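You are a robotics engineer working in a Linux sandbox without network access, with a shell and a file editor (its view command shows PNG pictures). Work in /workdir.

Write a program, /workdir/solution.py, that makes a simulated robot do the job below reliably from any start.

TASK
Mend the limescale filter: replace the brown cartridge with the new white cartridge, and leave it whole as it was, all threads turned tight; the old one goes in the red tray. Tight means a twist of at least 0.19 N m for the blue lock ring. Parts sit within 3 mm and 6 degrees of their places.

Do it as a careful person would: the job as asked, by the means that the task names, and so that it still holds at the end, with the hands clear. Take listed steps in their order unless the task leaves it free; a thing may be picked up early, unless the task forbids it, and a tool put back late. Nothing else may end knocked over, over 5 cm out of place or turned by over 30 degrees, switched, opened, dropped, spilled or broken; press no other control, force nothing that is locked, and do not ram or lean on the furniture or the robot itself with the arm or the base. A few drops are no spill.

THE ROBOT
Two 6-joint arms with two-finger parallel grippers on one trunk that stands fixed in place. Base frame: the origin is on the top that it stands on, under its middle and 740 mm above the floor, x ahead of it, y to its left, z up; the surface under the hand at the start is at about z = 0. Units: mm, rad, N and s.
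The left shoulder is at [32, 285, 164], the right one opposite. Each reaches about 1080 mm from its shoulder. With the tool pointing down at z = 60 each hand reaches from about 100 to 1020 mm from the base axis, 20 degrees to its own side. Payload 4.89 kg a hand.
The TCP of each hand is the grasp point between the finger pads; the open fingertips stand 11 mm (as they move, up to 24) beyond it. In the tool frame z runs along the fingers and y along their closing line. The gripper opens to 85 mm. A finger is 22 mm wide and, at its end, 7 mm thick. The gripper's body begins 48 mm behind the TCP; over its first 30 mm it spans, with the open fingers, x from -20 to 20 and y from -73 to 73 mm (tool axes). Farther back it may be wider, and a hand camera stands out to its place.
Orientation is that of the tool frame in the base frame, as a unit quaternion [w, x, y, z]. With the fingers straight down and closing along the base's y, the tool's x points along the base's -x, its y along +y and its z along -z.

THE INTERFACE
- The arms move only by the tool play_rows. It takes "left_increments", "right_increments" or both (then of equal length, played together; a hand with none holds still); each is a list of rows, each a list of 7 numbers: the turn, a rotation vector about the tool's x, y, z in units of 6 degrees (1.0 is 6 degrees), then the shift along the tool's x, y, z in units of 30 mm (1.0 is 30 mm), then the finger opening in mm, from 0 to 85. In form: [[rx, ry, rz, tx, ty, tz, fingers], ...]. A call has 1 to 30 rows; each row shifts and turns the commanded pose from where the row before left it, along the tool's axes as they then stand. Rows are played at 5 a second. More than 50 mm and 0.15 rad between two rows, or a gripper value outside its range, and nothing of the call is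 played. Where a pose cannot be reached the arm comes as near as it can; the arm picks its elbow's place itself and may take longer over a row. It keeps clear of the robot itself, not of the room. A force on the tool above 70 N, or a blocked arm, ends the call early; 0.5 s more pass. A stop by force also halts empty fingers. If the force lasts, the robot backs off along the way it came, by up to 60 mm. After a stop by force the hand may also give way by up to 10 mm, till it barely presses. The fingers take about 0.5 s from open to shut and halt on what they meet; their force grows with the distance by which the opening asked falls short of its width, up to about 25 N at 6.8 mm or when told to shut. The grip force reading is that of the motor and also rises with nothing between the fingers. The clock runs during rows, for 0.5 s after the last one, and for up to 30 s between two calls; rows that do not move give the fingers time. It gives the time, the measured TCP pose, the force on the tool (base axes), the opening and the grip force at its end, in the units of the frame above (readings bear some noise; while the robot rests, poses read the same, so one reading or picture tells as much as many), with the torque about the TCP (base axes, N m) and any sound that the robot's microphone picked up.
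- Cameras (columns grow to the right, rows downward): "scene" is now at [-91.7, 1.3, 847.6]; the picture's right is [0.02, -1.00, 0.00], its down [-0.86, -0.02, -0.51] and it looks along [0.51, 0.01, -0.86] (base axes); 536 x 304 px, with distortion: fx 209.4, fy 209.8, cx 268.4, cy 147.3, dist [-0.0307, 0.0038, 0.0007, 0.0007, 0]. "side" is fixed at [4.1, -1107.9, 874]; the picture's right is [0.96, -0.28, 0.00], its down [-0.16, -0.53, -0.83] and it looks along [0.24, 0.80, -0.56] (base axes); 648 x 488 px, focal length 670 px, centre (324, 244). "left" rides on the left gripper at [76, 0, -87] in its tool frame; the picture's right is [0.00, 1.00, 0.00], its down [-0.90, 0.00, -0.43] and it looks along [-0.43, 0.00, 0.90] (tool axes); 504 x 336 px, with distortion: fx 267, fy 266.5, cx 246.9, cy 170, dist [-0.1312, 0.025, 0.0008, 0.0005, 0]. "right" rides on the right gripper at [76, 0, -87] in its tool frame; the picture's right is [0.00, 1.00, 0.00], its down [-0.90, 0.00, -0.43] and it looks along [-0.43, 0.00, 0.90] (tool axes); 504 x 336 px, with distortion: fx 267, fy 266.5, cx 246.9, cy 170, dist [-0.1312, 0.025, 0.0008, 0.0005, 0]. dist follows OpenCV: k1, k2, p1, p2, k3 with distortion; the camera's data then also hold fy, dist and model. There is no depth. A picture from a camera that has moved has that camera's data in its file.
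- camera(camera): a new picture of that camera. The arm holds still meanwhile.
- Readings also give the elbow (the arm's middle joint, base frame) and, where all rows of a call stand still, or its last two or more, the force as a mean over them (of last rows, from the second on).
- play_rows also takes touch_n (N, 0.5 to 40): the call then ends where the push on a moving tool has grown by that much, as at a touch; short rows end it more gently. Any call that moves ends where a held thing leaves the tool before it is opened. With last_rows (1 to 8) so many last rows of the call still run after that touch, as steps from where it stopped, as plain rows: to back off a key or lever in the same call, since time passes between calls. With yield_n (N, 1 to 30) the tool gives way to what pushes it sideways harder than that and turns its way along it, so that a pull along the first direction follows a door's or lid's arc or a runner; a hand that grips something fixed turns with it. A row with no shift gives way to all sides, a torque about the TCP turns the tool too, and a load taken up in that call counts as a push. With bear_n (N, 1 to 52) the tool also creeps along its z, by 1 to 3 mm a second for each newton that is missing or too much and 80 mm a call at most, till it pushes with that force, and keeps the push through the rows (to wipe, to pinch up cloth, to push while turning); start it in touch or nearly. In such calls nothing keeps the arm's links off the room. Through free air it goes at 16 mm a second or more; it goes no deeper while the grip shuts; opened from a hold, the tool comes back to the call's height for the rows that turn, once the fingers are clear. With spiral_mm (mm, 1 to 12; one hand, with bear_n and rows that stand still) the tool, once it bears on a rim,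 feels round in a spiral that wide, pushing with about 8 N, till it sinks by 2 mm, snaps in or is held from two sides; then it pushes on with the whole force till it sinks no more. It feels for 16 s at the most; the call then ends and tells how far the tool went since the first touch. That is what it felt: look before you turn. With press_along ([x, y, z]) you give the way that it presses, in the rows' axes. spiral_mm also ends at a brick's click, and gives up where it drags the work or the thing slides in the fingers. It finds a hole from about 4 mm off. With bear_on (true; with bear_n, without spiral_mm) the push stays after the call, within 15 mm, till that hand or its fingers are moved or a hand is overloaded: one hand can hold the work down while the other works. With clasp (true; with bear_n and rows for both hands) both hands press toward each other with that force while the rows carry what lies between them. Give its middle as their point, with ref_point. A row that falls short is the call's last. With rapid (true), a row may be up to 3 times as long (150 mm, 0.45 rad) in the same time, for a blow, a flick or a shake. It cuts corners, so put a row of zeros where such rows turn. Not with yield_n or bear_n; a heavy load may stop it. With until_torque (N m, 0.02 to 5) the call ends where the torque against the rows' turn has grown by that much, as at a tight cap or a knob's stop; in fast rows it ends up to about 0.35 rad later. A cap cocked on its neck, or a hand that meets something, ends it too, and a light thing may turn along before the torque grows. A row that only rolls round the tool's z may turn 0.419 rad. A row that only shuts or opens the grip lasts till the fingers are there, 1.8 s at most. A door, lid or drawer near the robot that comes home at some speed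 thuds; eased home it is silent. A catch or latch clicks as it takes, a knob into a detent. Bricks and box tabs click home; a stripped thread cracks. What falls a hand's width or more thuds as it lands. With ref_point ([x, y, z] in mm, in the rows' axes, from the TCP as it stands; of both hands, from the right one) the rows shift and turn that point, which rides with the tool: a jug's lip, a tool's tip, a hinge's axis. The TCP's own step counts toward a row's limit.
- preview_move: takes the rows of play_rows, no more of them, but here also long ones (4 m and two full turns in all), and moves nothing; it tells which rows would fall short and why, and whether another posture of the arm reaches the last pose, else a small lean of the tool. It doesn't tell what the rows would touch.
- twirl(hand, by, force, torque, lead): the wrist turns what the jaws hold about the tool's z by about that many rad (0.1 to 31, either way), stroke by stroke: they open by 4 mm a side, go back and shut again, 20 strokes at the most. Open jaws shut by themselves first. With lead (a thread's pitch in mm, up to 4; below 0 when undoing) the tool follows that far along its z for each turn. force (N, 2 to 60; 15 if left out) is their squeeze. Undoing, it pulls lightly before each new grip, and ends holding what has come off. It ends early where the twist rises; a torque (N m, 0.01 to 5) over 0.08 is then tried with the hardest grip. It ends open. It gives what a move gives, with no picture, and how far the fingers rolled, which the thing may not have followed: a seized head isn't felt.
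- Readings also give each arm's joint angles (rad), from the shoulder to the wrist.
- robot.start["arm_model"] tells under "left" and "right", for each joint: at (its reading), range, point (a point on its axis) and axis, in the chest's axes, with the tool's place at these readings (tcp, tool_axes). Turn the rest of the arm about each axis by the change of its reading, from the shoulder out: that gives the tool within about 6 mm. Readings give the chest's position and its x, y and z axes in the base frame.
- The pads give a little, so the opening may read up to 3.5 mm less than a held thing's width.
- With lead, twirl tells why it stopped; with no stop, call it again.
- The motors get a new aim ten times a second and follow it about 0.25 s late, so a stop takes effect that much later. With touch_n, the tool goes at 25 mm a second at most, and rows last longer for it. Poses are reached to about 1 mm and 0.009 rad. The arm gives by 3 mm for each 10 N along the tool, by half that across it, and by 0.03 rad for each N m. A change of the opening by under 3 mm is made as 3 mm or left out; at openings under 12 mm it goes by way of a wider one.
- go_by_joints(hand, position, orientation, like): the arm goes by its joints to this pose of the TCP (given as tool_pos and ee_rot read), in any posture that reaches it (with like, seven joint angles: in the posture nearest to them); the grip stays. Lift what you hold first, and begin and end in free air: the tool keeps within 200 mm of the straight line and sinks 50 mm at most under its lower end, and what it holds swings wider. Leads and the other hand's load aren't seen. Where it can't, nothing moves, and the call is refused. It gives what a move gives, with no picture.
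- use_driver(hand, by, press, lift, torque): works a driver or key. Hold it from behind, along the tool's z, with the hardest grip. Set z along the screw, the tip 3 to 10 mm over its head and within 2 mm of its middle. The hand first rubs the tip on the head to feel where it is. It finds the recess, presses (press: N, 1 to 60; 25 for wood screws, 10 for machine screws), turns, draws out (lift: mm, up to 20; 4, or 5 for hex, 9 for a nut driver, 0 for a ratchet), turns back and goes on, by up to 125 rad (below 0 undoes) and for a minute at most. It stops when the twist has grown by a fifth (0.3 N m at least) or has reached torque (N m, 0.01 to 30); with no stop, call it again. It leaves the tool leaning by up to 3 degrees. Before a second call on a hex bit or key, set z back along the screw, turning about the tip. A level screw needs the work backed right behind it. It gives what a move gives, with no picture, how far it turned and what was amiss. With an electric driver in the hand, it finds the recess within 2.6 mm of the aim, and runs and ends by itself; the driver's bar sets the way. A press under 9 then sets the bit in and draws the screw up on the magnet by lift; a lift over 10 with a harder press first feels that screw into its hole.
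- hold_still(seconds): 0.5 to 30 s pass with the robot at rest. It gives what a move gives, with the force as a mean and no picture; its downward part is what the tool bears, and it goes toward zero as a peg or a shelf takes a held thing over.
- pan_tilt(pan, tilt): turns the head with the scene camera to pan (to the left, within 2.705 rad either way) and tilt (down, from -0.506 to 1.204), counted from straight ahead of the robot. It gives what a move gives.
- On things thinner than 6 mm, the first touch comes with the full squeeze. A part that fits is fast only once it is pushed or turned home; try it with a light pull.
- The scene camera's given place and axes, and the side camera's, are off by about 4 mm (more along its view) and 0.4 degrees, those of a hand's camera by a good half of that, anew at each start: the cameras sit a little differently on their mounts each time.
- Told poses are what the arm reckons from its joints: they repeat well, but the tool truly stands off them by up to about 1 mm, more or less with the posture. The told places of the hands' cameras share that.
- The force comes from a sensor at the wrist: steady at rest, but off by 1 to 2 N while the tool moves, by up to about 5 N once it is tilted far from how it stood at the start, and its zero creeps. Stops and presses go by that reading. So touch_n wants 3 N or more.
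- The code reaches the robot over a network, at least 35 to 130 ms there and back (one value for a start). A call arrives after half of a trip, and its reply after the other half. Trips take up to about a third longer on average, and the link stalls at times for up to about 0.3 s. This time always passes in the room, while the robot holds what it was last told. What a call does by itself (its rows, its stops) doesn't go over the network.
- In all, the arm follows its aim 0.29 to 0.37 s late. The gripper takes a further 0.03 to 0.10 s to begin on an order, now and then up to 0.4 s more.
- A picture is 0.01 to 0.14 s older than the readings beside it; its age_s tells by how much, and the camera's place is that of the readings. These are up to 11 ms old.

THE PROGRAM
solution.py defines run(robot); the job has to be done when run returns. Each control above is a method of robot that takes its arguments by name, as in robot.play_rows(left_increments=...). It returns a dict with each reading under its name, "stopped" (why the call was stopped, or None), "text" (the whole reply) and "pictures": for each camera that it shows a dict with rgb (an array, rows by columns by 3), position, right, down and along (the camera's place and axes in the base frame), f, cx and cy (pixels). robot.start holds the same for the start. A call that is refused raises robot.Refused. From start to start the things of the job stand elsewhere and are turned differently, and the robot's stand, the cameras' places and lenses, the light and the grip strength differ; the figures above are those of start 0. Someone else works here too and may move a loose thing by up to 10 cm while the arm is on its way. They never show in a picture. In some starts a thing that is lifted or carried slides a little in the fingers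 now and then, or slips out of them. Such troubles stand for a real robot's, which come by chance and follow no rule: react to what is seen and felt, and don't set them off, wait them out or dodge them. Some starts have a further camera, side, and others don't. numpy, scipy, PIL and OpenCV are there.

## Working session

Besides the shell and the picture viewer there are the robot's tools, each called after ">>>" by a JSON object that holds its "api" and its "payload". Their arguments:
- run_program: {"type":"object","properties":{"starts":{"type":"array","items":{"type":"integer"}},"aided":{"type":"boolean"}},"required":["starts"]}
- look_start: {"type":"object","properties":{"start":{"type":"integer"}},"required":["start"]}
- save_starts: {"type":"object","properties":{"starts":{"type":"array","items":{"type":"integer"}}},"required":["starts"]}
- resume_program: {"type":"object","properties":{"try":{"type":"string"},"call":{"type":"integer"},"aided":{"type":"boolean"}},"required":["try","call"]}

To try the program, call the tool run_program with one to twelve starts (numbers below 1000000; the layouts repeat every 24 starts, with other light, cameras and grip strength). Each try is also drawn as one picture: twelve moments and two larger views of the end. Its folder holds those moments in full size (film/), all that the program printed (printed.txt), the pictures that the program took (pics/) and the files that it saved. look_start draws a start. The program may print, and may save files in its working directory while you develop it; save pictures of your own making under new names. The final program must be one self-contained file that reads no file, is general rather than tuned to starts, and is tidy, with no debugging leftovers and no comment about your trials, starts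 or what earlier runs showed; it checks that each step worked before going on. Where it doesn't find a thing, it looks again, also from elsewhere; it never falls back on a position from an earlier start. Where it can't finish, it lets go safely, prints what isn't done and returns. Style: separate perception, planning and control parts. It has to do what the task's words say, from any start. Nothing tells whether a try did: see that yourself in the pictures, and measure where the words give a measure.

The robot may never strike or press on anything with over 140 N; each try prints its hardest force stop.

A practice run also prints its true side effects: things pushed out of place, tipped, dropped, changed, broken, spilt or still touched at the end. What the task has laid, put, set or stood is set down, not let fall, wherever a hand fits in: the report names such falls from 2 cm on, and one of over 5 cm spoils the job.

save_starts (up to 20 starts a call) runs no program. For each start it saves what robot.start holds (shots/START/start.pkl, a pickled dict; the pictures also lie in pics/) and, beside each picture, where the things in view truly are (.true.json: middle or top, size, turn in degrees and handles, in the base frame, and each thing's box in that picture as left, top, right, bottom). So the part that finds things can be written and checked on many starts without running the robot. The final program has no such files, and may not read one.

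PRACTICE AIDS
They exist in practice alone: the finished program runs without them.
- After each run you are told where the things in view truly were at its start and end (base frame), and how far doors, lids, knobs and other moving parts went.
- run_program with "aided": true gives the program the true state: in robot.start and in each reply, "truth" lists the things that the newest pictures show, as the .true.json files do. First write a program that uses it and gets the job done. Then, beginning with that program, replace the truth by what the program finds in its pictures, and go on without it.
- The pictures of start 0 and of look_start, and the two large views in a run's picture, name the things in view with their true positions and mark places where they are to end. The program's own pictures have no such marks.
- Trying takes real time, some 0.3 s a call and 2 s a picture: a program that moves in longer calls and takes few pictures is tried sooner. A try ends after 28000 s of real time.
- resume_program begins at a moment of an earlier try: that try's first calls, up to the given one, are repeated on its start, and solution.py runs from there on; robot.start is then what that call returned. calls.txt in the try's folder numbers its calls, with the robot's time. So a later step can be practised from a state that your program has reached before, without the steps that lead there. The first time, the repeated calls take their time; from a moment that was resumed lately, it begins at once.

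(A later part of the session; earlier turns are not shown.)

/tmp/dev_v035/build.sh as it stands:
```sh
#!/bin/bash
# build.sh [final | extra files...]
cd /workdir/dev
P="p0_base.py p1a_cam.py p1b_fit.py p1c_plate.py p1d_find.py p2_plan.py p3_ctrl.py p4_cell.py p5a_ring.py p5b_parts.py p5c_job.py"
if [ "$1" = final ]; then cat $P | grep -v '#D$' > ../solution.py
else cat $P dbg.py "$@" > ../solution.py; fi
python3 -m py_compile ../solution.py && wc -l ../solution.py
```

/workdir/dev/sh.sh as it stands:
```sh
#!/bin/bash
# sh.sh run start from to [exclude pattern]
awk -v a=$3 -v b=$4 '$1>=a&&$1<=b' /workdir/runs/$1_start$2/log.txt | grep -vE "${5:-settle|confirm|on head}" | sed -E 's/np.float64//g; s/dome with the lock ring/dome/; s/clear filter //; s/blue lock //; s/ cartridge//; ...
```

>>> {"api": "run_program", "payload": {"starts": [24000,24001,24002,24003,24004,24005,24006,24007,24008,24010,24011,24012]}}

```text
start 24000: the program ran to its end; ended at 884 s after 637 calls; force stops 0; side effects: none; picture: runs/042_start24000/film.png
truly, at the start (base frame, mm): limescale filter head middle [227.0, -33.0, 29.0], turned -127.0 degrees; white cartridge middle [229.0, 181.0, 46.0], turned -122.0 degrees; clear filter dome middle [227.0, -33.0, 85.0], turned -127.0 degrees; blue lock ring middle [227.0, -33.0, 52.0], turned -127.0 degrees; brown cartridge middle [227.0, -33.0, 80.0], turned -127.0 degrees; scale scrap top [277.0, -233.0, 4.0], turned -75.0 degrees; limescale filter leaflet middle [550.0, -278.0, 133.0], turned -75.0 degrees; red tray middle [277.0, -233.0, 15.0], turned -75.0 degrees; blue pyjama top middle [549.0, 418.0, 23.0], its own corners (two of the hem, then the upper outer ends) [[460.0, 398.0, 2.0], [530.0, 339.0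, 15.0], [604.0, 330.0, 11.0], [514.0, 519.0, 1.0]], the middle of its top edge [656.0, 384.0, 14.0], 24% lying open; cartridge stand middle [276.0, 214.0, 10.0], turned -93.0 degrees
truly, at the end (base frame, mm): limescale filter head middle [226.0, -33.0, 29.0], turned -127.0 degrees; white cartridge middle [226.0, -33.0, 80.0], turned -121.0 degrees; clear filter dome middle [226.0, -33.0, 85.0], turned -131.0 degrees; blue lock ring middle [226.0, -33.0, 52.0], turned -65.0 degrees; brown cartridge middle [275.0, -233.0, 42.0], turned -127.0 degrees; scale scrap top [277.0, -233.0, 4.0], turned -75.0 degrees; muddy handkerchief middle [-253.0, -782.0, 21.0], its own corners [[-133.0, -702.0, 21.0], [-326.0, -662.0, 21.0], [-367.0, -857.0, 21.0], [-174.0, -897.0, 21.0]], 100% lying open
Note: the dome with the lock ring slipped out of the fingers; fetching it.
The lock ring is home, tightened with 0.82 N m.
Done.

start 24001: the program ran to its end; ended at 806 s after 549 calls; force stops 0; side effects: none; picture: runs/042_start24001/film.png
truly, at the start (base frame, mm): limescale filter head middle [277.0, 5.0, 29.0], turned -86.0 degrees; white cartridge middle [248.0, 211.0, 46.0], turned -2.0 degrees; clear filter dome middle [277.0, 5.0, 85.0], turned -86.0 degrees; blue lock ring middle [277.0, 5.0, 52.0], turned -86.0 degrees; brown cartridge middle [277.0, 5.0, 80.0], turned -86.0 degrees; scale scrap top [237.0, -218.0, 4.0], turned -75.0 degrees; limescale filter leaflet middle [495.0, -370.0, 133.0], turned -81.0 degrees; blue pyjama top middle [499.0, 418.0, 23.0], its own corners (two of the hem, then the upper outer ends) [[410.0, 398.0, 2.0], [480.0, 339.0, 15.0], [554.0, 330.0, 11.0], [464.0, 519.0, 1.0]], the middle of its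 top edge [606.0, 384.0, 14.0], 24% lying open
truly, at the end (base frame, mm): limescale filter head middle [281.0, 6.0, 29.0], turned -86.0 degrees; white cartridge middle [281.0, 7.0, 80.0], turned -2.0 degrees; clear filter dome middle [281.0, 6.0, 85.0], turned -89.0 degrees; blue lock ring middle [281.0, 6.0, 52.0], turned -26.0 degrees; brown cartridge middle [236.0, -218.0, 42.0], turned -86.0 degrees; scale scrap top [237.0, -218.0, 4.0], turned -75.0 degrees; muddy handkerchief middle [-303.0, -782.0, 21.0], its own corners [[-183.0, -702.0, 21.0], [-376.0, -662.0, 21.0], [-417.0, -857.0, 21.0], [-224.0, -897.0, 21.0]], 100% lying open
The lock ring is home, tightened with 0.53 N m.
Done.

start 24002: the program ran to its end; ended at 945 s after 638 calls; force stops 0; side effects: none; picture: runs/042_start24002/film.png
truly, at the start (base frame, mm): limescale filter head middle [244.0, 21.0, 29.0], turned -117.0 degrees; white cartridge middle [185.0, 265.0, 14.0], turned 147.0 degrees; clear filter dome middle [244.0, 21.0, 85.0], turned -117.0 degrees; blue lock ring middle [244.0, 21.0, 52.0], turned -117.0 degrees; brown cartridge middle [244.0, 21.0, 80.0], turned -117.0 degrees; scale scrap top [92.0, -193.0, 4.0], turned -121.0 degrees; limescale filter leaflet middle [416.0, -358.0, 133.0], turned -90.0 degrees; blue pyjama top middle [399.0, 418.0, 23.0], its own corners (two of the hem, then the upper outer ends) [[310.0, 398.0, 2.0], [380.0, 339.0, 15.0], [454.0, 330.0, 11.0], [364.0, 519.0, 1.0]], the middle of its top edge [506.0, 384.0, 14.0], 24% lying open
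truly, at the end (base frame, mm): limescale filter head middle [245.0, 24.0, 29.0], turned -118.0 degrees; white cartridge middle [246.0, 24.0, 80.0], turned 155.0 degrees; clear filter dome middle [246.0, 24.0, 85.0], turned -118.0 degrees; blue lock ring middle [245.0, 24.0, 52.0], turned -59.0 degrees; brown cartridge middle [92.0, -193.0, 42.0], turned -117.0 degrees; scale scrap top [92.0, -193.0, 4.0], turned -121.0 degrees; muddy handkerchief middle [-403.0, -782.0, 21.0], its own corners [[-283.0, -702.0, 21.0], [-476.0, -662.0, 21.0], [-517.0, -857.0, 21.0], [-324.0, -897.0, 21.0]], 100% lying open; damp guest towel middle [-48.0, -822.0, 35.0], its own corners [[43.0, -791.0, 23.0], [-56.0, -736.0, 23.0], [-206.0, -914.0, 23.0], [49.0, -928.0, 24.0]], 49% lying open
Note: the white cartridge slipped out of the fingers; fetching it.
The lock ring is home, tightened with 0.68 N m.
Done.

start 24003: the program ran to its end; ended at 808 s after 512 calls; force stops 0; side effects: none; picture: runs/042_start24003/film.png
truly, at the start (base frame, mm): limescale filter head middle [174.0, 39.0, 29.0], turned -67.0 degrees; white cartridge middle [220.0, 312.0, 14.0], turned 27.0 degrees; clear filter dome middle [174.0, 39.0, 85.0], turned -67.0 degrees; blue lock ring middle [174.0, 39.0, 52.0], turned -67.0 degrees; brown cartridge middle [174.0, 39.0, 80.0], turned -67.0 degrees; scale scrap top [275.0, -156.0, 4.0], turned -60.0 degrees; blue pyjama top middle [499.0, 468.0, 23.0], its own corners (two of the hem, then the upper outer ends) [[410.0, 448.0, 2.0], [480.0, 389.0, 15.0], [554.0, 380.0, 11.0], [464.0, 569.0, 1.0]], the middle of its top edge [606.0, 434.0, 14.0], 24% lying open; limescale filter leaflet middle [542.0, -322.0, 133.0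], turned -96.0 degrees; red tray middle [275.0, -156.0, 15.0], turned -60.0 degrees
truly, at the end (base frame, mm): limescale filter head middle [174.0, 39.0, 29.0], turned -67.0 degrees; white cartridge middle [174.0, 39.0, 80.0], turned 61.0 degrees; clear filter dome middle [174.0, 39.0, 85.0], turned -66.0 degrees; blue lock ring middle [174.0, 39.0, 52.0], turned -6.0 degrees; brown cartridge middle [274.0, -156.0, 42.0], turned -66.0 degrees; scale scrap top [275.0, -156.0, 4.0], turned -60.0 degrees; muddy handkerchief middle [-303.0, -732.0, 21.0], its own corners [[-183.0, -652.0, 21.0], [-376.0, -612.0, 21.0], [-417.0, -807.0, 21.0], [-224.0, -847.0, 21.0]], 100% lying open
The lock ring is home, tightened with 0.75 N m.
Done.

start 24004: the program ran to its end; ended at 775 s after 523 calls; force stops 0; side effects: none; picture: runs/042_start24004/film.png
truly, at the start (base frame, mm): limescale filter head middle [396.0, -114.0, 29.0], turned -14.0 degrees; white cartridge middle [262.0, 186.0, 46.0], turned 66.0 degrees; clear filter dome middle [396.0, -114.0, 85.0], turned -14.0 degrees; blue lock ring middle [396.0, -114.0, 52.0], turned -14.0 degrees; brown cartridge middle [396.0, -114.0, 80.0], turned -14.0 degrees; scale scrap top [287.0, -302.0, 4.0], turned -93.0 degrees; limescale filter leaflet middle [612.0, -382.0, 133.0], turned -90.0 degrees; blue pyjama top middle [549.0, 368.0, 23.0], its own corners (two of the hem, then the upper outer ends) [[460.0, 348.0, 2.0], [530.0, 289.0, 15.0], [604.0, 280.0, 11.0], [513.0, 469.0, 1.0]], the middle of its top edge [656.0, 335.0, 14.0], 24% lying open; red tray middle [287.0, -302.0, 15.0], turned -93.0 degrees; cartridge stand middle [245.0, 203.0, 10.0], turned -72.0 degrees
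truly, at the end (base frame, mm): limescale filter head middle [397.0, -114.0, 29.0], turned -14.0 degrees; white cartridge middle [396.0, -114.0, 80.0], turned 65.0 degrees; clear filter dome middle [397.0, -114.0, 85.0], turned -14.0 degrees; blue lock ring middle [397.0, -114.0, 52.0], turned 59.0 degrees; brown cartridge middle [287.0, -302.0, 42.0], turned -13.0 degrees; scale scrap top [287.0, -302.0, 4.0], turned -93.0 degrees; muddy handkerchief middle [-252.0, -832.0, 21.0], its own corners [[-133.0, -752.0, 21.0], [-326.0, -712.0, 21.0], [-367.0, -907.0, 21.0], [-174.0, -947.0, 21.0]], 100% lying open
The lock ring is home, tightened with 0.38 N m.
Done.

start 24005: the program ran to its end; ended at 966 s after 656 calls; force stops 0; side effects: none; picture: runs/042_start24005/film.png
truly, at the start (base frame, mm): limescale filter head middle [291.0, -65.0, 29.0], turned -177.0 degrees; white cartridge middle [214.0, 170.0, 46.0], turned 166.0 degrees; clear filter dome middle [291.0, -65.0, 85.0], turned -177.0 degrees; blue lock ring middle [291.0, -65.0, 52.0], turned -177.0 degrees; brown cartridge middle [291.0, -65.0, 80.0], turned -177.0 degrees; scale scrap top [201.0, -274.0, 4.0], turned -56.0 degrees; limescale filter leaflet middle [509.0, -349.0, 133.0], turned -91.0 degrees; red tray middle [201.0, -274.0, 15.0], turned -56.0 degrees; blue pyjama top middle [449.0, 368.0, 23.0], its own corners (two of the hem, then the upper outer ends) [[360.0, 348.0, 2.0], [430.0, 289.0, 15.0], [504.0, 280.0, 11.0], [414.0, 469.0, 1.0]], the middle of its top edge [556.0, 334.0, 14.0], 24% lying open
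truly, at the end (base frame, mm): limescale filter head middle [290.0, -64.0, 29.0], turned -176.0 degrees; white cartridge middle [290.0, -64.0, 80.0], turned 166.0 degrees; clear filter dome middle [290.0, -64.0, 85.0], turned -178.0 degrees; blue lock ring middle [290.0, -64.0, 52.0], turned -151.0 degrees; brown cartridge middle [199.0, -274.0, 42.0], turned 149.0 degrees; scale scrap top [201.0, -274.0, 4.0], turned -56.0 degrees; muddy handkerchief middle [-353.0, -832.0, 21.0], its own corners [[-233.0, -752.0, 21.0], [-426.0, -712.0, 21.0], [-467.0, -907.0, 21.0], [-274.0, -947.0, 21.0]], 100% lying open
The lock ring is home, tightened with 0.41 N m.
Done.

start 24006: the program ran to its end; ended at 731 s after 501 calls; force stops 0; side effects: none; picture: runs/042_start24006/film.png
truly, at the start (base frame, mm): limescale filter head middle [251.0, 40.0, 29.0], turned -117.0 degrees; white cartridge middle [384.0, 296.0, 14.0], turned -24.0 degrees; clear filter dome middle [251.0, 40.0, 85.0], turned -117.0 degrees; blue lock ring middle [251.0, 40.0, 52.0], turned -117.0 degrees; brown cartridge middle [251.0, 40.0, 80.0], turned -117.0 degrees; scale scrap top [360.0, -305.0, 4.0], turned -85.0 degrees; limescale filter leaflet middle [611.0, -327.0, 133.0], turned -75.0 degrees; blue pyjama top middle [598.0, 418.0, 23.0], its own corners (two of the hem, then the upper outer ends) [[510.0, 398.0, 2.0], [580.0, 339.0, 15.0], [654.0, 330.0, 11.0], [563.0, 519.0, 1.0]], the middle of its top edge [706.0, 385.0, 14.0], 24% lying open; cartridge stand middle [314.0, 217.0, 10.0], turned -98.0 degrees; red tray middle [360.0, -305.0, 15.0], turned -85.0 degrees
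truly, at the end (base frame, mm): limescale filter head middle [252.0, 41.0, 29.0], turned -118.0 degrees; white cartridge middle [252.0, 41.0, 80.0], turned 43.0 degrees; clear filter dome middle [253.0, 41.0, 85.0], turned -117.0 degrees; blue lock ring middle [252.0, 41.0, 52.0], turned -58.0 degrees; brown cartridge middle [361.0, -305.0, 42.0], turned -116.0 degrees; scale scrap top [360.0, -305.0, 4.0], turned -85.0 degrees; muddy handkerchief middle [-202.0, -782.0, 21.0], its own corners [[-83.0, -702.0, 21.0], [-276.0, -662.0, 21.0], [-317.0, -857.0, 21.0], [-124.0, -897.0, 21.0]], 100% lying open
The lock ring is home, tightened with 0.34 N m.
Done.

start 24007: the program ran to its end; ended at 714 s after 503 calls; force stops 0; side effects: none; picture: runs/042_start24007/film.png
truly, at the start (base frame, mm): limescale filter head middle [226.0, 48.0, 29.0], turned -141.0 degrees; white cartridge middle [263.0, 204.0, 46.0], turned -146.0 degrees; clear filter dome middle [226.0, 48.0, 85.0], turned -141.0 degrees; blue lock ring middle [226.0, 48.0, 52.0], turned -141.0 degrees; brown cartridge middle [226.0, 48.0, 80.0], turned -141.0 degrees; scale scrap top [354.0, -249.0, 4.0], turned -116.0 degrees; blue pyjama top middle [599.0, 418.0, 23.0], its own corners (two of the hem, then the upper outer ends) [[510.0, 398.0, 2.0], [580.0, 339.0, 15.0], [654.0, 330.0, 11.0], [564.0, 519.0, 1.0]], the middle of its top edge [706.0, 384.0, 14.0], 24% lying open; limescale filter leaflet middle [631.0, -352.0, 133.0], turned -86.0 degrees; red tray middle [354.0, -249.0, 15.0], turned -116.0 degrees; cartridge stand middle [294.0, 212.0, 10.0], turned -68.0 degrees
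truly, at the end (base frame, mm): limescale filter head middle [225.0, 48.0, 29.0], turned -143.0 degrees; white cartridge middle [225.0, 48.0, 80.0], turned -148.0 degrees; clear filter dome middle [224.0, 47.0, 85.0], turned -144.0 degrees; blue lock ring middle [225.0, 48.0, 52.0], turned -87.0 degrees; brown cartridge middle [353.0, -249.0, 42.0], turned -141.0 degrees; scale scrap top [354.0, -249.0, 4.0], turned -116.0 degrees; muddy handkerchief middle [-203.0, -782.0, 21.0], its own corners [[-83.0, -702.0, 21.0], [-276.0, -662.0, 21.0], [-317.0, -857.0, 21.0], [-124.0, -897.0, 21.0]], 100% lying open
The lock ring is home, tightened with 0.84 N m.
Done.

start 24008: the program ran to its end; ended at 706 s after 502 calls; force stops 0; side effects: none; picture: runs/042_start24008/film.png
truly, at the start (base frame, mm): limescale filter head middle [263.0, 20.0, 29.0], turned -96.0 degrees; white cartridge middle [350.0, 274.0, 14.0], turned -15.0 degrees; clear filter dome middle [263.0, 20.0, 85.0], turned -96.0 degrees; blue lock ring middle [263.0, 20.0, 52.0], turned -96.0 degrees; brown cartridge middle [263.0, 20.0, 80.0], turned -96.0 degrees; scale scrap top [375.0, -283.0, 4.0], turned -62.0 degrees; limescale filter leaflet middle [632.0, -311.0, 133.0], turned -97.0 degrees; blue pyjama top middle [599.0, 418.0, 23.0], its own corners (two of the hem, then the upper outer ends) [[510.0, 398.0, 2.0], [580.0, 339.0, 15.0], [654.0, 330.0, 11.0], [564.0, 519.0, 1.0]], the middle of its top edge [706.0, 384.0, 14.0], 24% lying open; cartridge stand middle [303.0, 168.0, 10.0], turned -76.0 degrees; red tray middle [375.0, -283.0, 15.0], turned -62.0 degrees
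truly, at the end (base frame, mm): limescale filter head middle [264.0, 19.0, 29.0], turned -97.0 degrees; white cartridge middle [264.0, 20.0, 80.0], turned -74.0 degrees; clear filter dome middle [264.0, 19.0, 85.0], turned -98.0 degrees; blue lock ring middle [264.0, 19.0, 52.0], turned -39.0 degrees; brown cartridge middle [373.0, -284.0, 42.0], turned -97.0 degrees; scale scrap top [375.0, -283.0, 4.0], turned -62.0 degrees; muddy handkerchief middle [-203.0, -782.0, 21.0], its own corners [[-83.0, -702.0, 21.0], [-276.0, -662.0, 21.0], [-317.0, -857.0, 21.0], [-124.0, -897.0, 21.0]], 100% lying open
The lock ring is home, tightened with 0.71 N m.
Done.

start 24010: the program ran to its end; ended at 777 s after 527 calls; force stops 0; side effects: none; picture: runs/042_start24010/film.png
truly, at the start (base frame, mm): limescale filter head middle [270.0, 8.0, 29.0], turned -36.0 degrees; white cartridge middle [294.0, 229.0, 46.0], turned -50.0 degrees; clear filter dome middle [270.0, 8.0, 85.0], turned -36.0 degrees; blue lock ring middle [270.0, 8.0, 52.0], turned -36.0 degrees; brown cartridge middle [270.0, 8.0, 80.0], turned -36.0 degrees; scale scrap top [317.0, -269.0, 4.0], turned -107.0 degrees; limescale filter leaflet middle [564.0, -365.0, 133.0], turned -78.0 degrees; blue pyjama top middle [549.0, 368.0, 23.0], its own corners (two of the hem, then the upper outer ends) [[460.0, 348.0, 2.0], [530.0, 289.0, 15.0], [604.0, 280.0, 11.0], [514.0, 469.0, 1.0]], the middle of its top edge [656.0, 334.0, 14.0], 24% lying open; red tray middle [317.0, -269.0, 15.0], turned -107.0 degrees; cartridge stand middle [252.0, 196.0, 10.0], turned -93.0 degrees
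truly, at the end (base frame, mm): limescale filter head middle [269.0, 8.0, 29.0], turned -37.0 degrees; white cartridge middle [269.0, 8.0, 80.0], turned -52.0 degrees; clear filter dome middle [269.0, 8.0, 85.0], turned -35.0 degrees; blue lock ring middle [269.0, 8.0, 52.0], turned 11.0 degrees; brown cartridge middle [316.0, -271.0, 42.0], turned -35.0 degrees; scale scrap top [317.0, -269.0, 4.0], turned -107.0 degrees; muddy handkerchief middle [-253.0, -832.0, 21.0], its own corners [[-133.0, -752.0, 21.0], [-326.0, -712.0, 21.0], [-367.0, -907.0, 21.0], [-174.0, -947.0, 21.0]], 100% lying open
The lock ring is home, tightened with 0.51 N m.
Done.

start 24011: the program ran to its end; ended at 967 s after 718 calls; force stops 0; side effects: none; picture: runs/042_start24011/film.png
truly, at the start (base frame, mm): limescale filter head middle [452.0, -92.0, 29.0], turned -123.0 degrees; white cartridge middle [369.0, 252.0, 38.0], turned -57.0 degrees; clear filter dome middle [452.0, -92.0, 85.0], turned -123.0 degrees; blue lock ring middle [452.0, -92.0, 52.0], turned -123.0 degrees; brown cartridge middle [452.0, -92.0, 80.0], turned -123.0 degrees; scale scrap top [281.0, -264.0, 4.0], turned -98.0 degrees; limescale filter leaflet middle [644.0, -373.0, 133.0], turned -89.0 degrees; cartridge stand middle [280.0, 204.0, 10.0], turned -122.0 degrees
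truly, at the end (base frame, mm): limescale filter head middle [453.0, -92.0, 29.0], turned -124.0 degrees; white cartridge middle [454.0, -92.0, 80.0], turned -28.0 degrees; clear filter dome middle [453.0, -92.0, 85.0], turned -123.0 degrees; blue lock ring middle [453.0, -92.0, 52.0], turned -76.0 degrees; brown cartridge middle [281.0, -263.0, 42.0], turned -124.0 degrees; scale scrap top [281.0, -264.0, 4.0], turned -98.0 degrees; muddy handkerchief middle [-202.0, -782.0, 21.0], its own corners [[-83.0, -702.0, 21.0], [-276.0, -662.0, 21.0], [-317.0, -857.0, 21.0], [-124.0, -897.0, 21.0]], 100% lying open
Note: the white cartridge slipped out of the fingers; fetching it.
The lock ring is home, tightened with 0.39 N m.
Done.

start 24012: the program ran to its end; ended at 738 s after 485 calls; force stops 0; side effects: none; picture: runs/042_start24012/film.png
truly, at the start (base frame, mm): limescale filter head middle [235.0, 96.0, 29.0], turned -152.0 degrees; white cartridge middle [309.0, 263.0, 46.0], turned -70.0 degrees; clear filter dome middle [235.0, 96.0, 85.0], turned -152.0 degrees; blue lock ring middle [235.0, 96.0, 52.0], turned -152.0 degrees; brown cartridge middle [235.0, 96.0, 80.0], turned -152.0 degrees; scale scrap top [278.0, -247.0, 4.0], turned -66.0 degrees; blue pyjama top middle [549.0, 468.0, 23.0], its own corners (two of the hem, then the upper outer ends) [[460.0, 448.0, 2.0], [530.0, 389.0, 15.0], [604.0, 380.0, 11.0], [514.0, 569.0, 1.0]], the middle of its top edge [656.0, 434.0, 14.0], 24% lying open; limescale filter leaflet middle [589.0, -259.0, 133.0], turned -85.0 degrees; cartridge stand middle [262.0, 268.0, 10.0], turned -84.0 degrees; red tray middle [278.0, -247.0, 15.0], turned -66.0 degrees
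truly, at the end (base frame, mm): limescale filter head middle [233.0, 94.0, 29.0], turned -154.0 degrees; white cartridge middle [233.0, 94.0, 80.0], turned -72.0 degrees; clear filter dome middle [233.0, 93.0, 85.0], turned -153.0 degrees; blue lock ring middle [233.0, 94.0, 52.0], turned -94.0 degrees; brown cartridge middle [277.0, -248.0, 42.0], turned -152.0 degrees; scale scrap top [278.0, -247.0, 4.0], turned -66.0 degrees; muddy handkerchief middle [-253.0, -732.0, 21.0], its own corners [[-133.0, -652.0, 21.0], [-326.0, -612.0, 21.0], [-367.0, -807.0, 21.0], [-174.0, -847.0, 21.0]], 100% lying open
The lock ring is home, tightened with 0.45 N m.
Done.
```

```bash
cd /workdir/dev; ./build.sh; sed -n '/def release_twist/,$p' p5a_ring.py | head -70
```

```text
2309 ../solution.py
    def release_twist(self):
        """Lets go, and gives the twist that this took off the tool: the sensor's own offset drops out of it."""
        held = self.arm.twist(self.xy, 3)
        self.let_go()
        return -self.sense * (held - self.arm.twist(self.xy, 3))

    def lifts_freely(self):
        """Pulls lightly on the ring and lets go. True if the thread did not hold it."""
        if self.arm.opening > self.WIDTH:
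            self.take(press=0.0, stroke=0.0)
        arm = self.arm
        arm.move(self._pose(arm.pose.yaw, 2.5))
        arm.wait()
        pulling = arm.force[2]
        self.let_go()
        arm.wait()
        log('   pull %.1f' % (arm.force[2] - pulling))  #D
        return arm.force[2] - pulling < 3.5

    def let_go(self):
        if self.arm.opening < self.WIDTH:
            self.arm.move(self._pose(self.arm.pose.yaw))
            self.arm.set_fingers(self.OPENING)

    def leave(self):
        self.let_go()
        self.arm.move(self._pose(self.arm.pose.yaw, back=55.0), shift=20.0)
```

>>> {"api": "run_program", "payload": {"starts": [24005,24010,24011], "aided": true}}

```text
start 24005: the program ran to its end; ended at 957 s after 647 calls; force stops 0; side effects: none; picture: runs/043_start24005/film.png
truly, at the start (base frame, mm): limescale filter head middle [291.0, -65.0, 29.0], turned -177.0 degrees; white cartridge middle [214.0, 170.0, 46.0], turned 166.0 degrees; clear filter dome middle [291.0, -65.0, 85.0], turned -177.0 degrees; blue lock ring middle [291.0, -65.0, 52.0], turned -177.0 degrees; brown cartridge middle [291.0, -65.0, 80.0], turned -177.0 degrees; scale scrap top [201.0, -274.0, 4.0], turned -56.0 degrees; limescale filter leaflet middle [509.0, -349.0, 133.0], turned -91.0 degrees; red tray middle [201.0, -274.0, 15.0], turned -56.0 degrees; blue pyjama top middle [449.0, 368.0, 23.0], its own corners (two of the hem, then the upper outer ends) [[360.0, 348.0, 2.0], [430.0, 289.0, 15.0], [504.0, 280.0, 11.0], [414.0, 469.0, 1.0]], the middle of its top edge [556.0, 334.0, 14.0], 24% lying open
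truly, at the end (base frame, mm): limescale filter head middle [291.0, -64.0, 29.0], turned -176.0 degrees; white cartridge middle [290.0, -64.0, 80.0], turned 166.0 degrees; clear filter dome middle [290.0, -65.0, 85.0], turned -177.0 degrees; blue lock ring middle [291.0, -64.0, 52.0], turned -123.0 degrees; brown cartridge middle [199.0, -274.0, 42.0], turned 153.0 degrees; scale scrap top [201.0, -274.0, 4.0], turned -56.0 degrees; muddy handkerchief middle [-353.0, -832.0, 21.0], its own corners [[-233.0, -752.0, 21.0], [-426.0, -712.0, 21.0], [-467.0, -907.0, 21.0], [-274.0, -947.0, 21.0]], 100% lying open
The lock ring is home, tightened with 0.53 N m.
Done.

start 24010: the program ran to its end; ended at 777 s after 513 calls; force stops 0; side effects: none; picture: runs/043_start24010/film.png
truly, at the start (base frame, mm): limescale filter head middle [270.0, 8.0, 29.0], turned -36.0 degrees; white cartridge middle [294.0, 229.0, 46.0], turned -50.0 degrees; clear filter dome middle [270.0, 8.0, 85.0], turned -36.0 degrees; blue lock ring middle [270.0, 8.0, 52.0], turned -36.0 degrees; brown cartridge middle [270.0, 8.0, 80.0], turned -36.0 degrees; scale scrap top [317.0, -269.0, 4.0], turned -107.0 degrees; limescale filter leaflet middle [564.0, -365.0, 133.0], turned -78.0 degrees; blue pyjama top middle [549.0, 368.0, 23.0], its own corners (two of the hem, then the upper outer ends) [[460.0, 348.0, 2.0], [530.0, 289.0, 15.0], [604.0, 280.0, 11.0], [514.0, 469.0, 1.0]], the middle of its top edge [656.0, 334.0, 14.0], 24% lying open; red tray middle [317.0, -269.0, 15.0], turned -107.0 degrees; cartridge stand middle [252.0, 196.0, 10.0], turned -93.0 degrees
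truly, at the end (base frame, mm): limescale filter head middle [268.0, 10.0, 29.0], turned -35.0 degrees; white cartridge middle [268.0, 10.0, 80.0], turned -50.0 degrees; clear filter dome middle [268.0, 10.0, 85.0], turned -36.0 degrees; blue lock ring middle [268.0, 10.0, 52.0], turned 17.0 degrees; brown cartridge middle [318.0, -270.0, 42.0], turned -35.0 degrees; scale scrap top [317.0, -269.0, 4.0], turned -107.0 degrees; muddy handkerchief middle [-253.0, -832.0, 21.0], its own corners [[-133.0, -752.0, 21.0], [-326.0, -712.0, 21.0], [-367.0, -907.0, 21.0], [-174.0, -947.0, 21.0]], 100% lying open
The lock ring is home, tightened with 0.38 N m.
Done.

start 24011: the program ran to its end; ended at 969 s after 678 calls; force stops 0; side effects: none; picture: runs/043_start24011/film.png
truly, at the start (base frame, mm): limescale filter head middle [452.0, -92.0, 29.0], turned -123.0 degrees; white cartridge middle [369.0, 252.0, 38.0], turned -57.0 degrees; clear filter dome middle [452.0, -92.0, 85.0], turned -123.0 degrees; blue lock ring middle [452.0, -92.0, 52.0], turned -123.0 degrees; brown cartridge middle [452.0, -92.0, 80.0], turned -123.0 degrees; scale scrap top [281.0, -264.0, 4.0], turned -98.0 degrees; limescale filter leaflet middle [644.0, -373.0, 133.0], turned -89.0 degrees; cartridge stand middle [280.0, 204.0, 10.0], turned -122.0 degrees
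truly, at the end (base frame, mm): limescale filter head middle [452.0, -93.0, 29.0], turned -124.0 degrees; white cartridge middle [452.0, -92.0, 80.0], turned -57.0 degrees; clear filter dome middle [452.0, -93.0, 85.0], turned -105.0 degrees; blue lock ring middle [452.0, -93.0, 52.0], turned -47.0 degrees; brown cartridge middle [281.0, -262.0, 42.0], turned -123.0 degrees; scale scrap top [281.0, -264.0, 4.0], turned -98.0 degrees; muddy handkerchief middle [-202.0, -782.0, 21.0], its own corners [[-83.0, -702.0, 21.0], [-276.0, -662.0, 21.0], [-317.0, -857.0, 21.0], [-124.0, -897.0, 21.0]], 100% lying open
Note: the dome with the lock ring slipped out of the fingers; fetching it.
The lock ring is home, tightened with 0.45 N m.
Done.
```

```bash
cd /workdir; cp dev/solution_v036.py solution.py; for s in 24005 24010 24011; do echo "## $s"; c=$(grep '== tighten' runs/043_start$s/log.txt | awk '{print $1}'); awk -v c=$c '$1<=c' runs/043_start$s/log.txt | grep 'truth blue' | tail -1 | cut -c1-100; W=105 dev/sh.sh 043 $s $c 2000 'settle|truth|confirm' | tail -9; done; grep -c "" runs/043_start24005/log.txt; grep '==' runs/043_start24005/log.txt; c=$(grep '== put the brown' runs/043_start24005/log.txt | awk '{print $1}'); W=110 dev/sh.sh 043 24005 $c $((c+150)) 'settle|truth|confirm|head err' | head -24
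```

```text
## 24005
379  569       truth blue lock ring [291.0, -63.0, 57.0] yaw -123.0 tilt 0
534 turned 782 tw -0.01 [ 1.1 2.1 -1.2] False
548 turned 860 tw -0.07 [ 0.9 2.3 -1.2] False
562 turned 935 tw -0.01 [ 0.7 1.7 -1.1] False
576 turned 1014 tw -0.06 [ 0.7 2.2 -1.2] False
582 turned 1030 tw 0.00 [-4.8 1.1 9.5] True
610 turned 1082 [0.0, -0.02, -0.0, -0.05, 0.0, 0.03, -0.01, 0.06, 0.1, 0.17, 0.14, 0.16, 0.13, 0.28, 0.29
634 turned 1108 [0.0, 0.19, 0.13, 0.24, 0.22, 0.25, 0.29, 0.35, 0.32, 0.36, 0.32, 0.79] twist 0.53
641 on head? dome 2.5 sup 0.67
641 == clear the hands
## 24010
361  541       truth blue lock ring [269.0, 9.0, 57.0] yaw 12.0 tilt 0
432 turned 630 tw 0.00 [-1.1 -2.3 12] True
440 turned 720 tw 0.00 [-4.9 0.3 11] True
448 turned 810 tw 0.00 [-4.4 -1.5 12] True
456 turned 900 tw 0.00 [-4. 0. 12] True
464 turned 990 tw 0.00 [-3.6 1.5 15. ] True
472 turned 1030 tw 0.00 [-0.8 -1.7 9.8] True
500 turned 1072 [0.0, -0.08, -0.16, -0.02, 0.03, 0.11, 0.15, 0.18, 0.18, 0.25, 0.19, 0.25, 0.3, 0.32, 0.3
507 on head? dome 1.8 sup 0.67
507 == clear the hands
## 24011
500  684       truth blue lock ring [452.0, -92.0, 57.0] yaw -46.0 tilt 0
592 turned 630 tw 0.00 [-3.4 1.3 7.8] True
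600 turned 735 tw 0.00 [-4.6 0.9 8.3] True
608 turned 840 tw 0.00 [-2.2 2. 7.5] True
616 turned 945 tw 0.00 [-4.4 2.2 8.9] True
624 turned 1030 tw 0.00 [-4.9 1.5 8.5] True
653 turned 1072 [0.0, 0.01, 0.06, 0.13, 0.09, 0.02, 0.06, 0.19, 0.24, 0.18, 0.24, 0.28, 0.33, 0.31, 0.32]
667 turned 1078 [0.0, 0.29, 0.58] twist 0.45
672 on head? dome 2.4 sup 0.73
672 == clear the hands
131
  0    0 == find the parts
109  150 == undo the lock ring
293  436 == set the dome aside
315  472 == put the brown cartridge in the red tray
340  506 == fit the white cartridge
364  541 == put the dome back
386  577 == tighten the lock ring
641  938 == clear the hands
315 == put the brown in the red tray
323 gripped brown left w 27 yaw 45 [-0.5 58. 0.3 0. ] F [0.5 0.2 0.2] off [-0.3 -0.5 0. ]
326 in hand brown [-0.5 58. 0.3 0. ] -> [ 0.4 57 1. 0. ] true centre [-0.7 -0.4 19]
329 tray seen [-1.4 0.4 15. ]
332 in hand brown [-0.5 58. 0.3 0. ] -> [-0.1 57 1. 0. ] true centre [-0.2 0.5 19]
334 set down brown True dz 0.0 [0.7 0. 0. ]
340 in tray? [ 200. -273. 39] [ 199 -273 4. ]
340 == fit the white
345 saw white err [-0.9 1. -0.8] support 0.90
349 gripped white left w 27 yaw 45 [ 0.1 58 0. 0. ] F [0.5 0.2 0.2] off [ 0.1 -0.1 0.3]
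351 in hand white [ 0.1 58 0. 0. ] -> [ 0.6 57 0.8 0. ] true centre [-0.1 -0.1 20. ]
356 in hand white [ 0.1 58 0. 0. ] -> [ 0.5 57 0.7 0. ] true centre [ 0. 0.6 19]
358 lower white short -0.5 F [ 1.2 0.4 -0.3]
364 on head? white -0.8 sup 0.88
364 == put the dome back
367 saw dome err [ 0.1 -0.1 0.1] support 0.79
371 gripped dome left w 37 yaw 45 [ 0.1 62 0. 0. ] F [ 0.2 0.1 -0.1] off [-0.2 0.4 -0.5]
373 in hand dome [ 0.1 62 0. 0. ] -> [ 0.1 61. -1.1 0. ] true centre [ 0.1 -0.4 19]
376 in hand dome [ 0.1 62 0. 0. ] -> [ 0.1 62 -0.1 0. ] true centre [-0. 0.5 19]
379 lower dome short 5.7 F [ 0.3 -0.5 -2. ]
380 again short 0.1 F [ 0.5 -0.2 0. ]
386 on head? dome 7.6 sup 0.71
386 == tighten the lock ring
392 ring window left 7.5 90
```

```bash
cd /workdir && cmp dev/solution_v036.py solution.py && echo same && wc -l solution.py
```

```text
same
2241 solution.py
```

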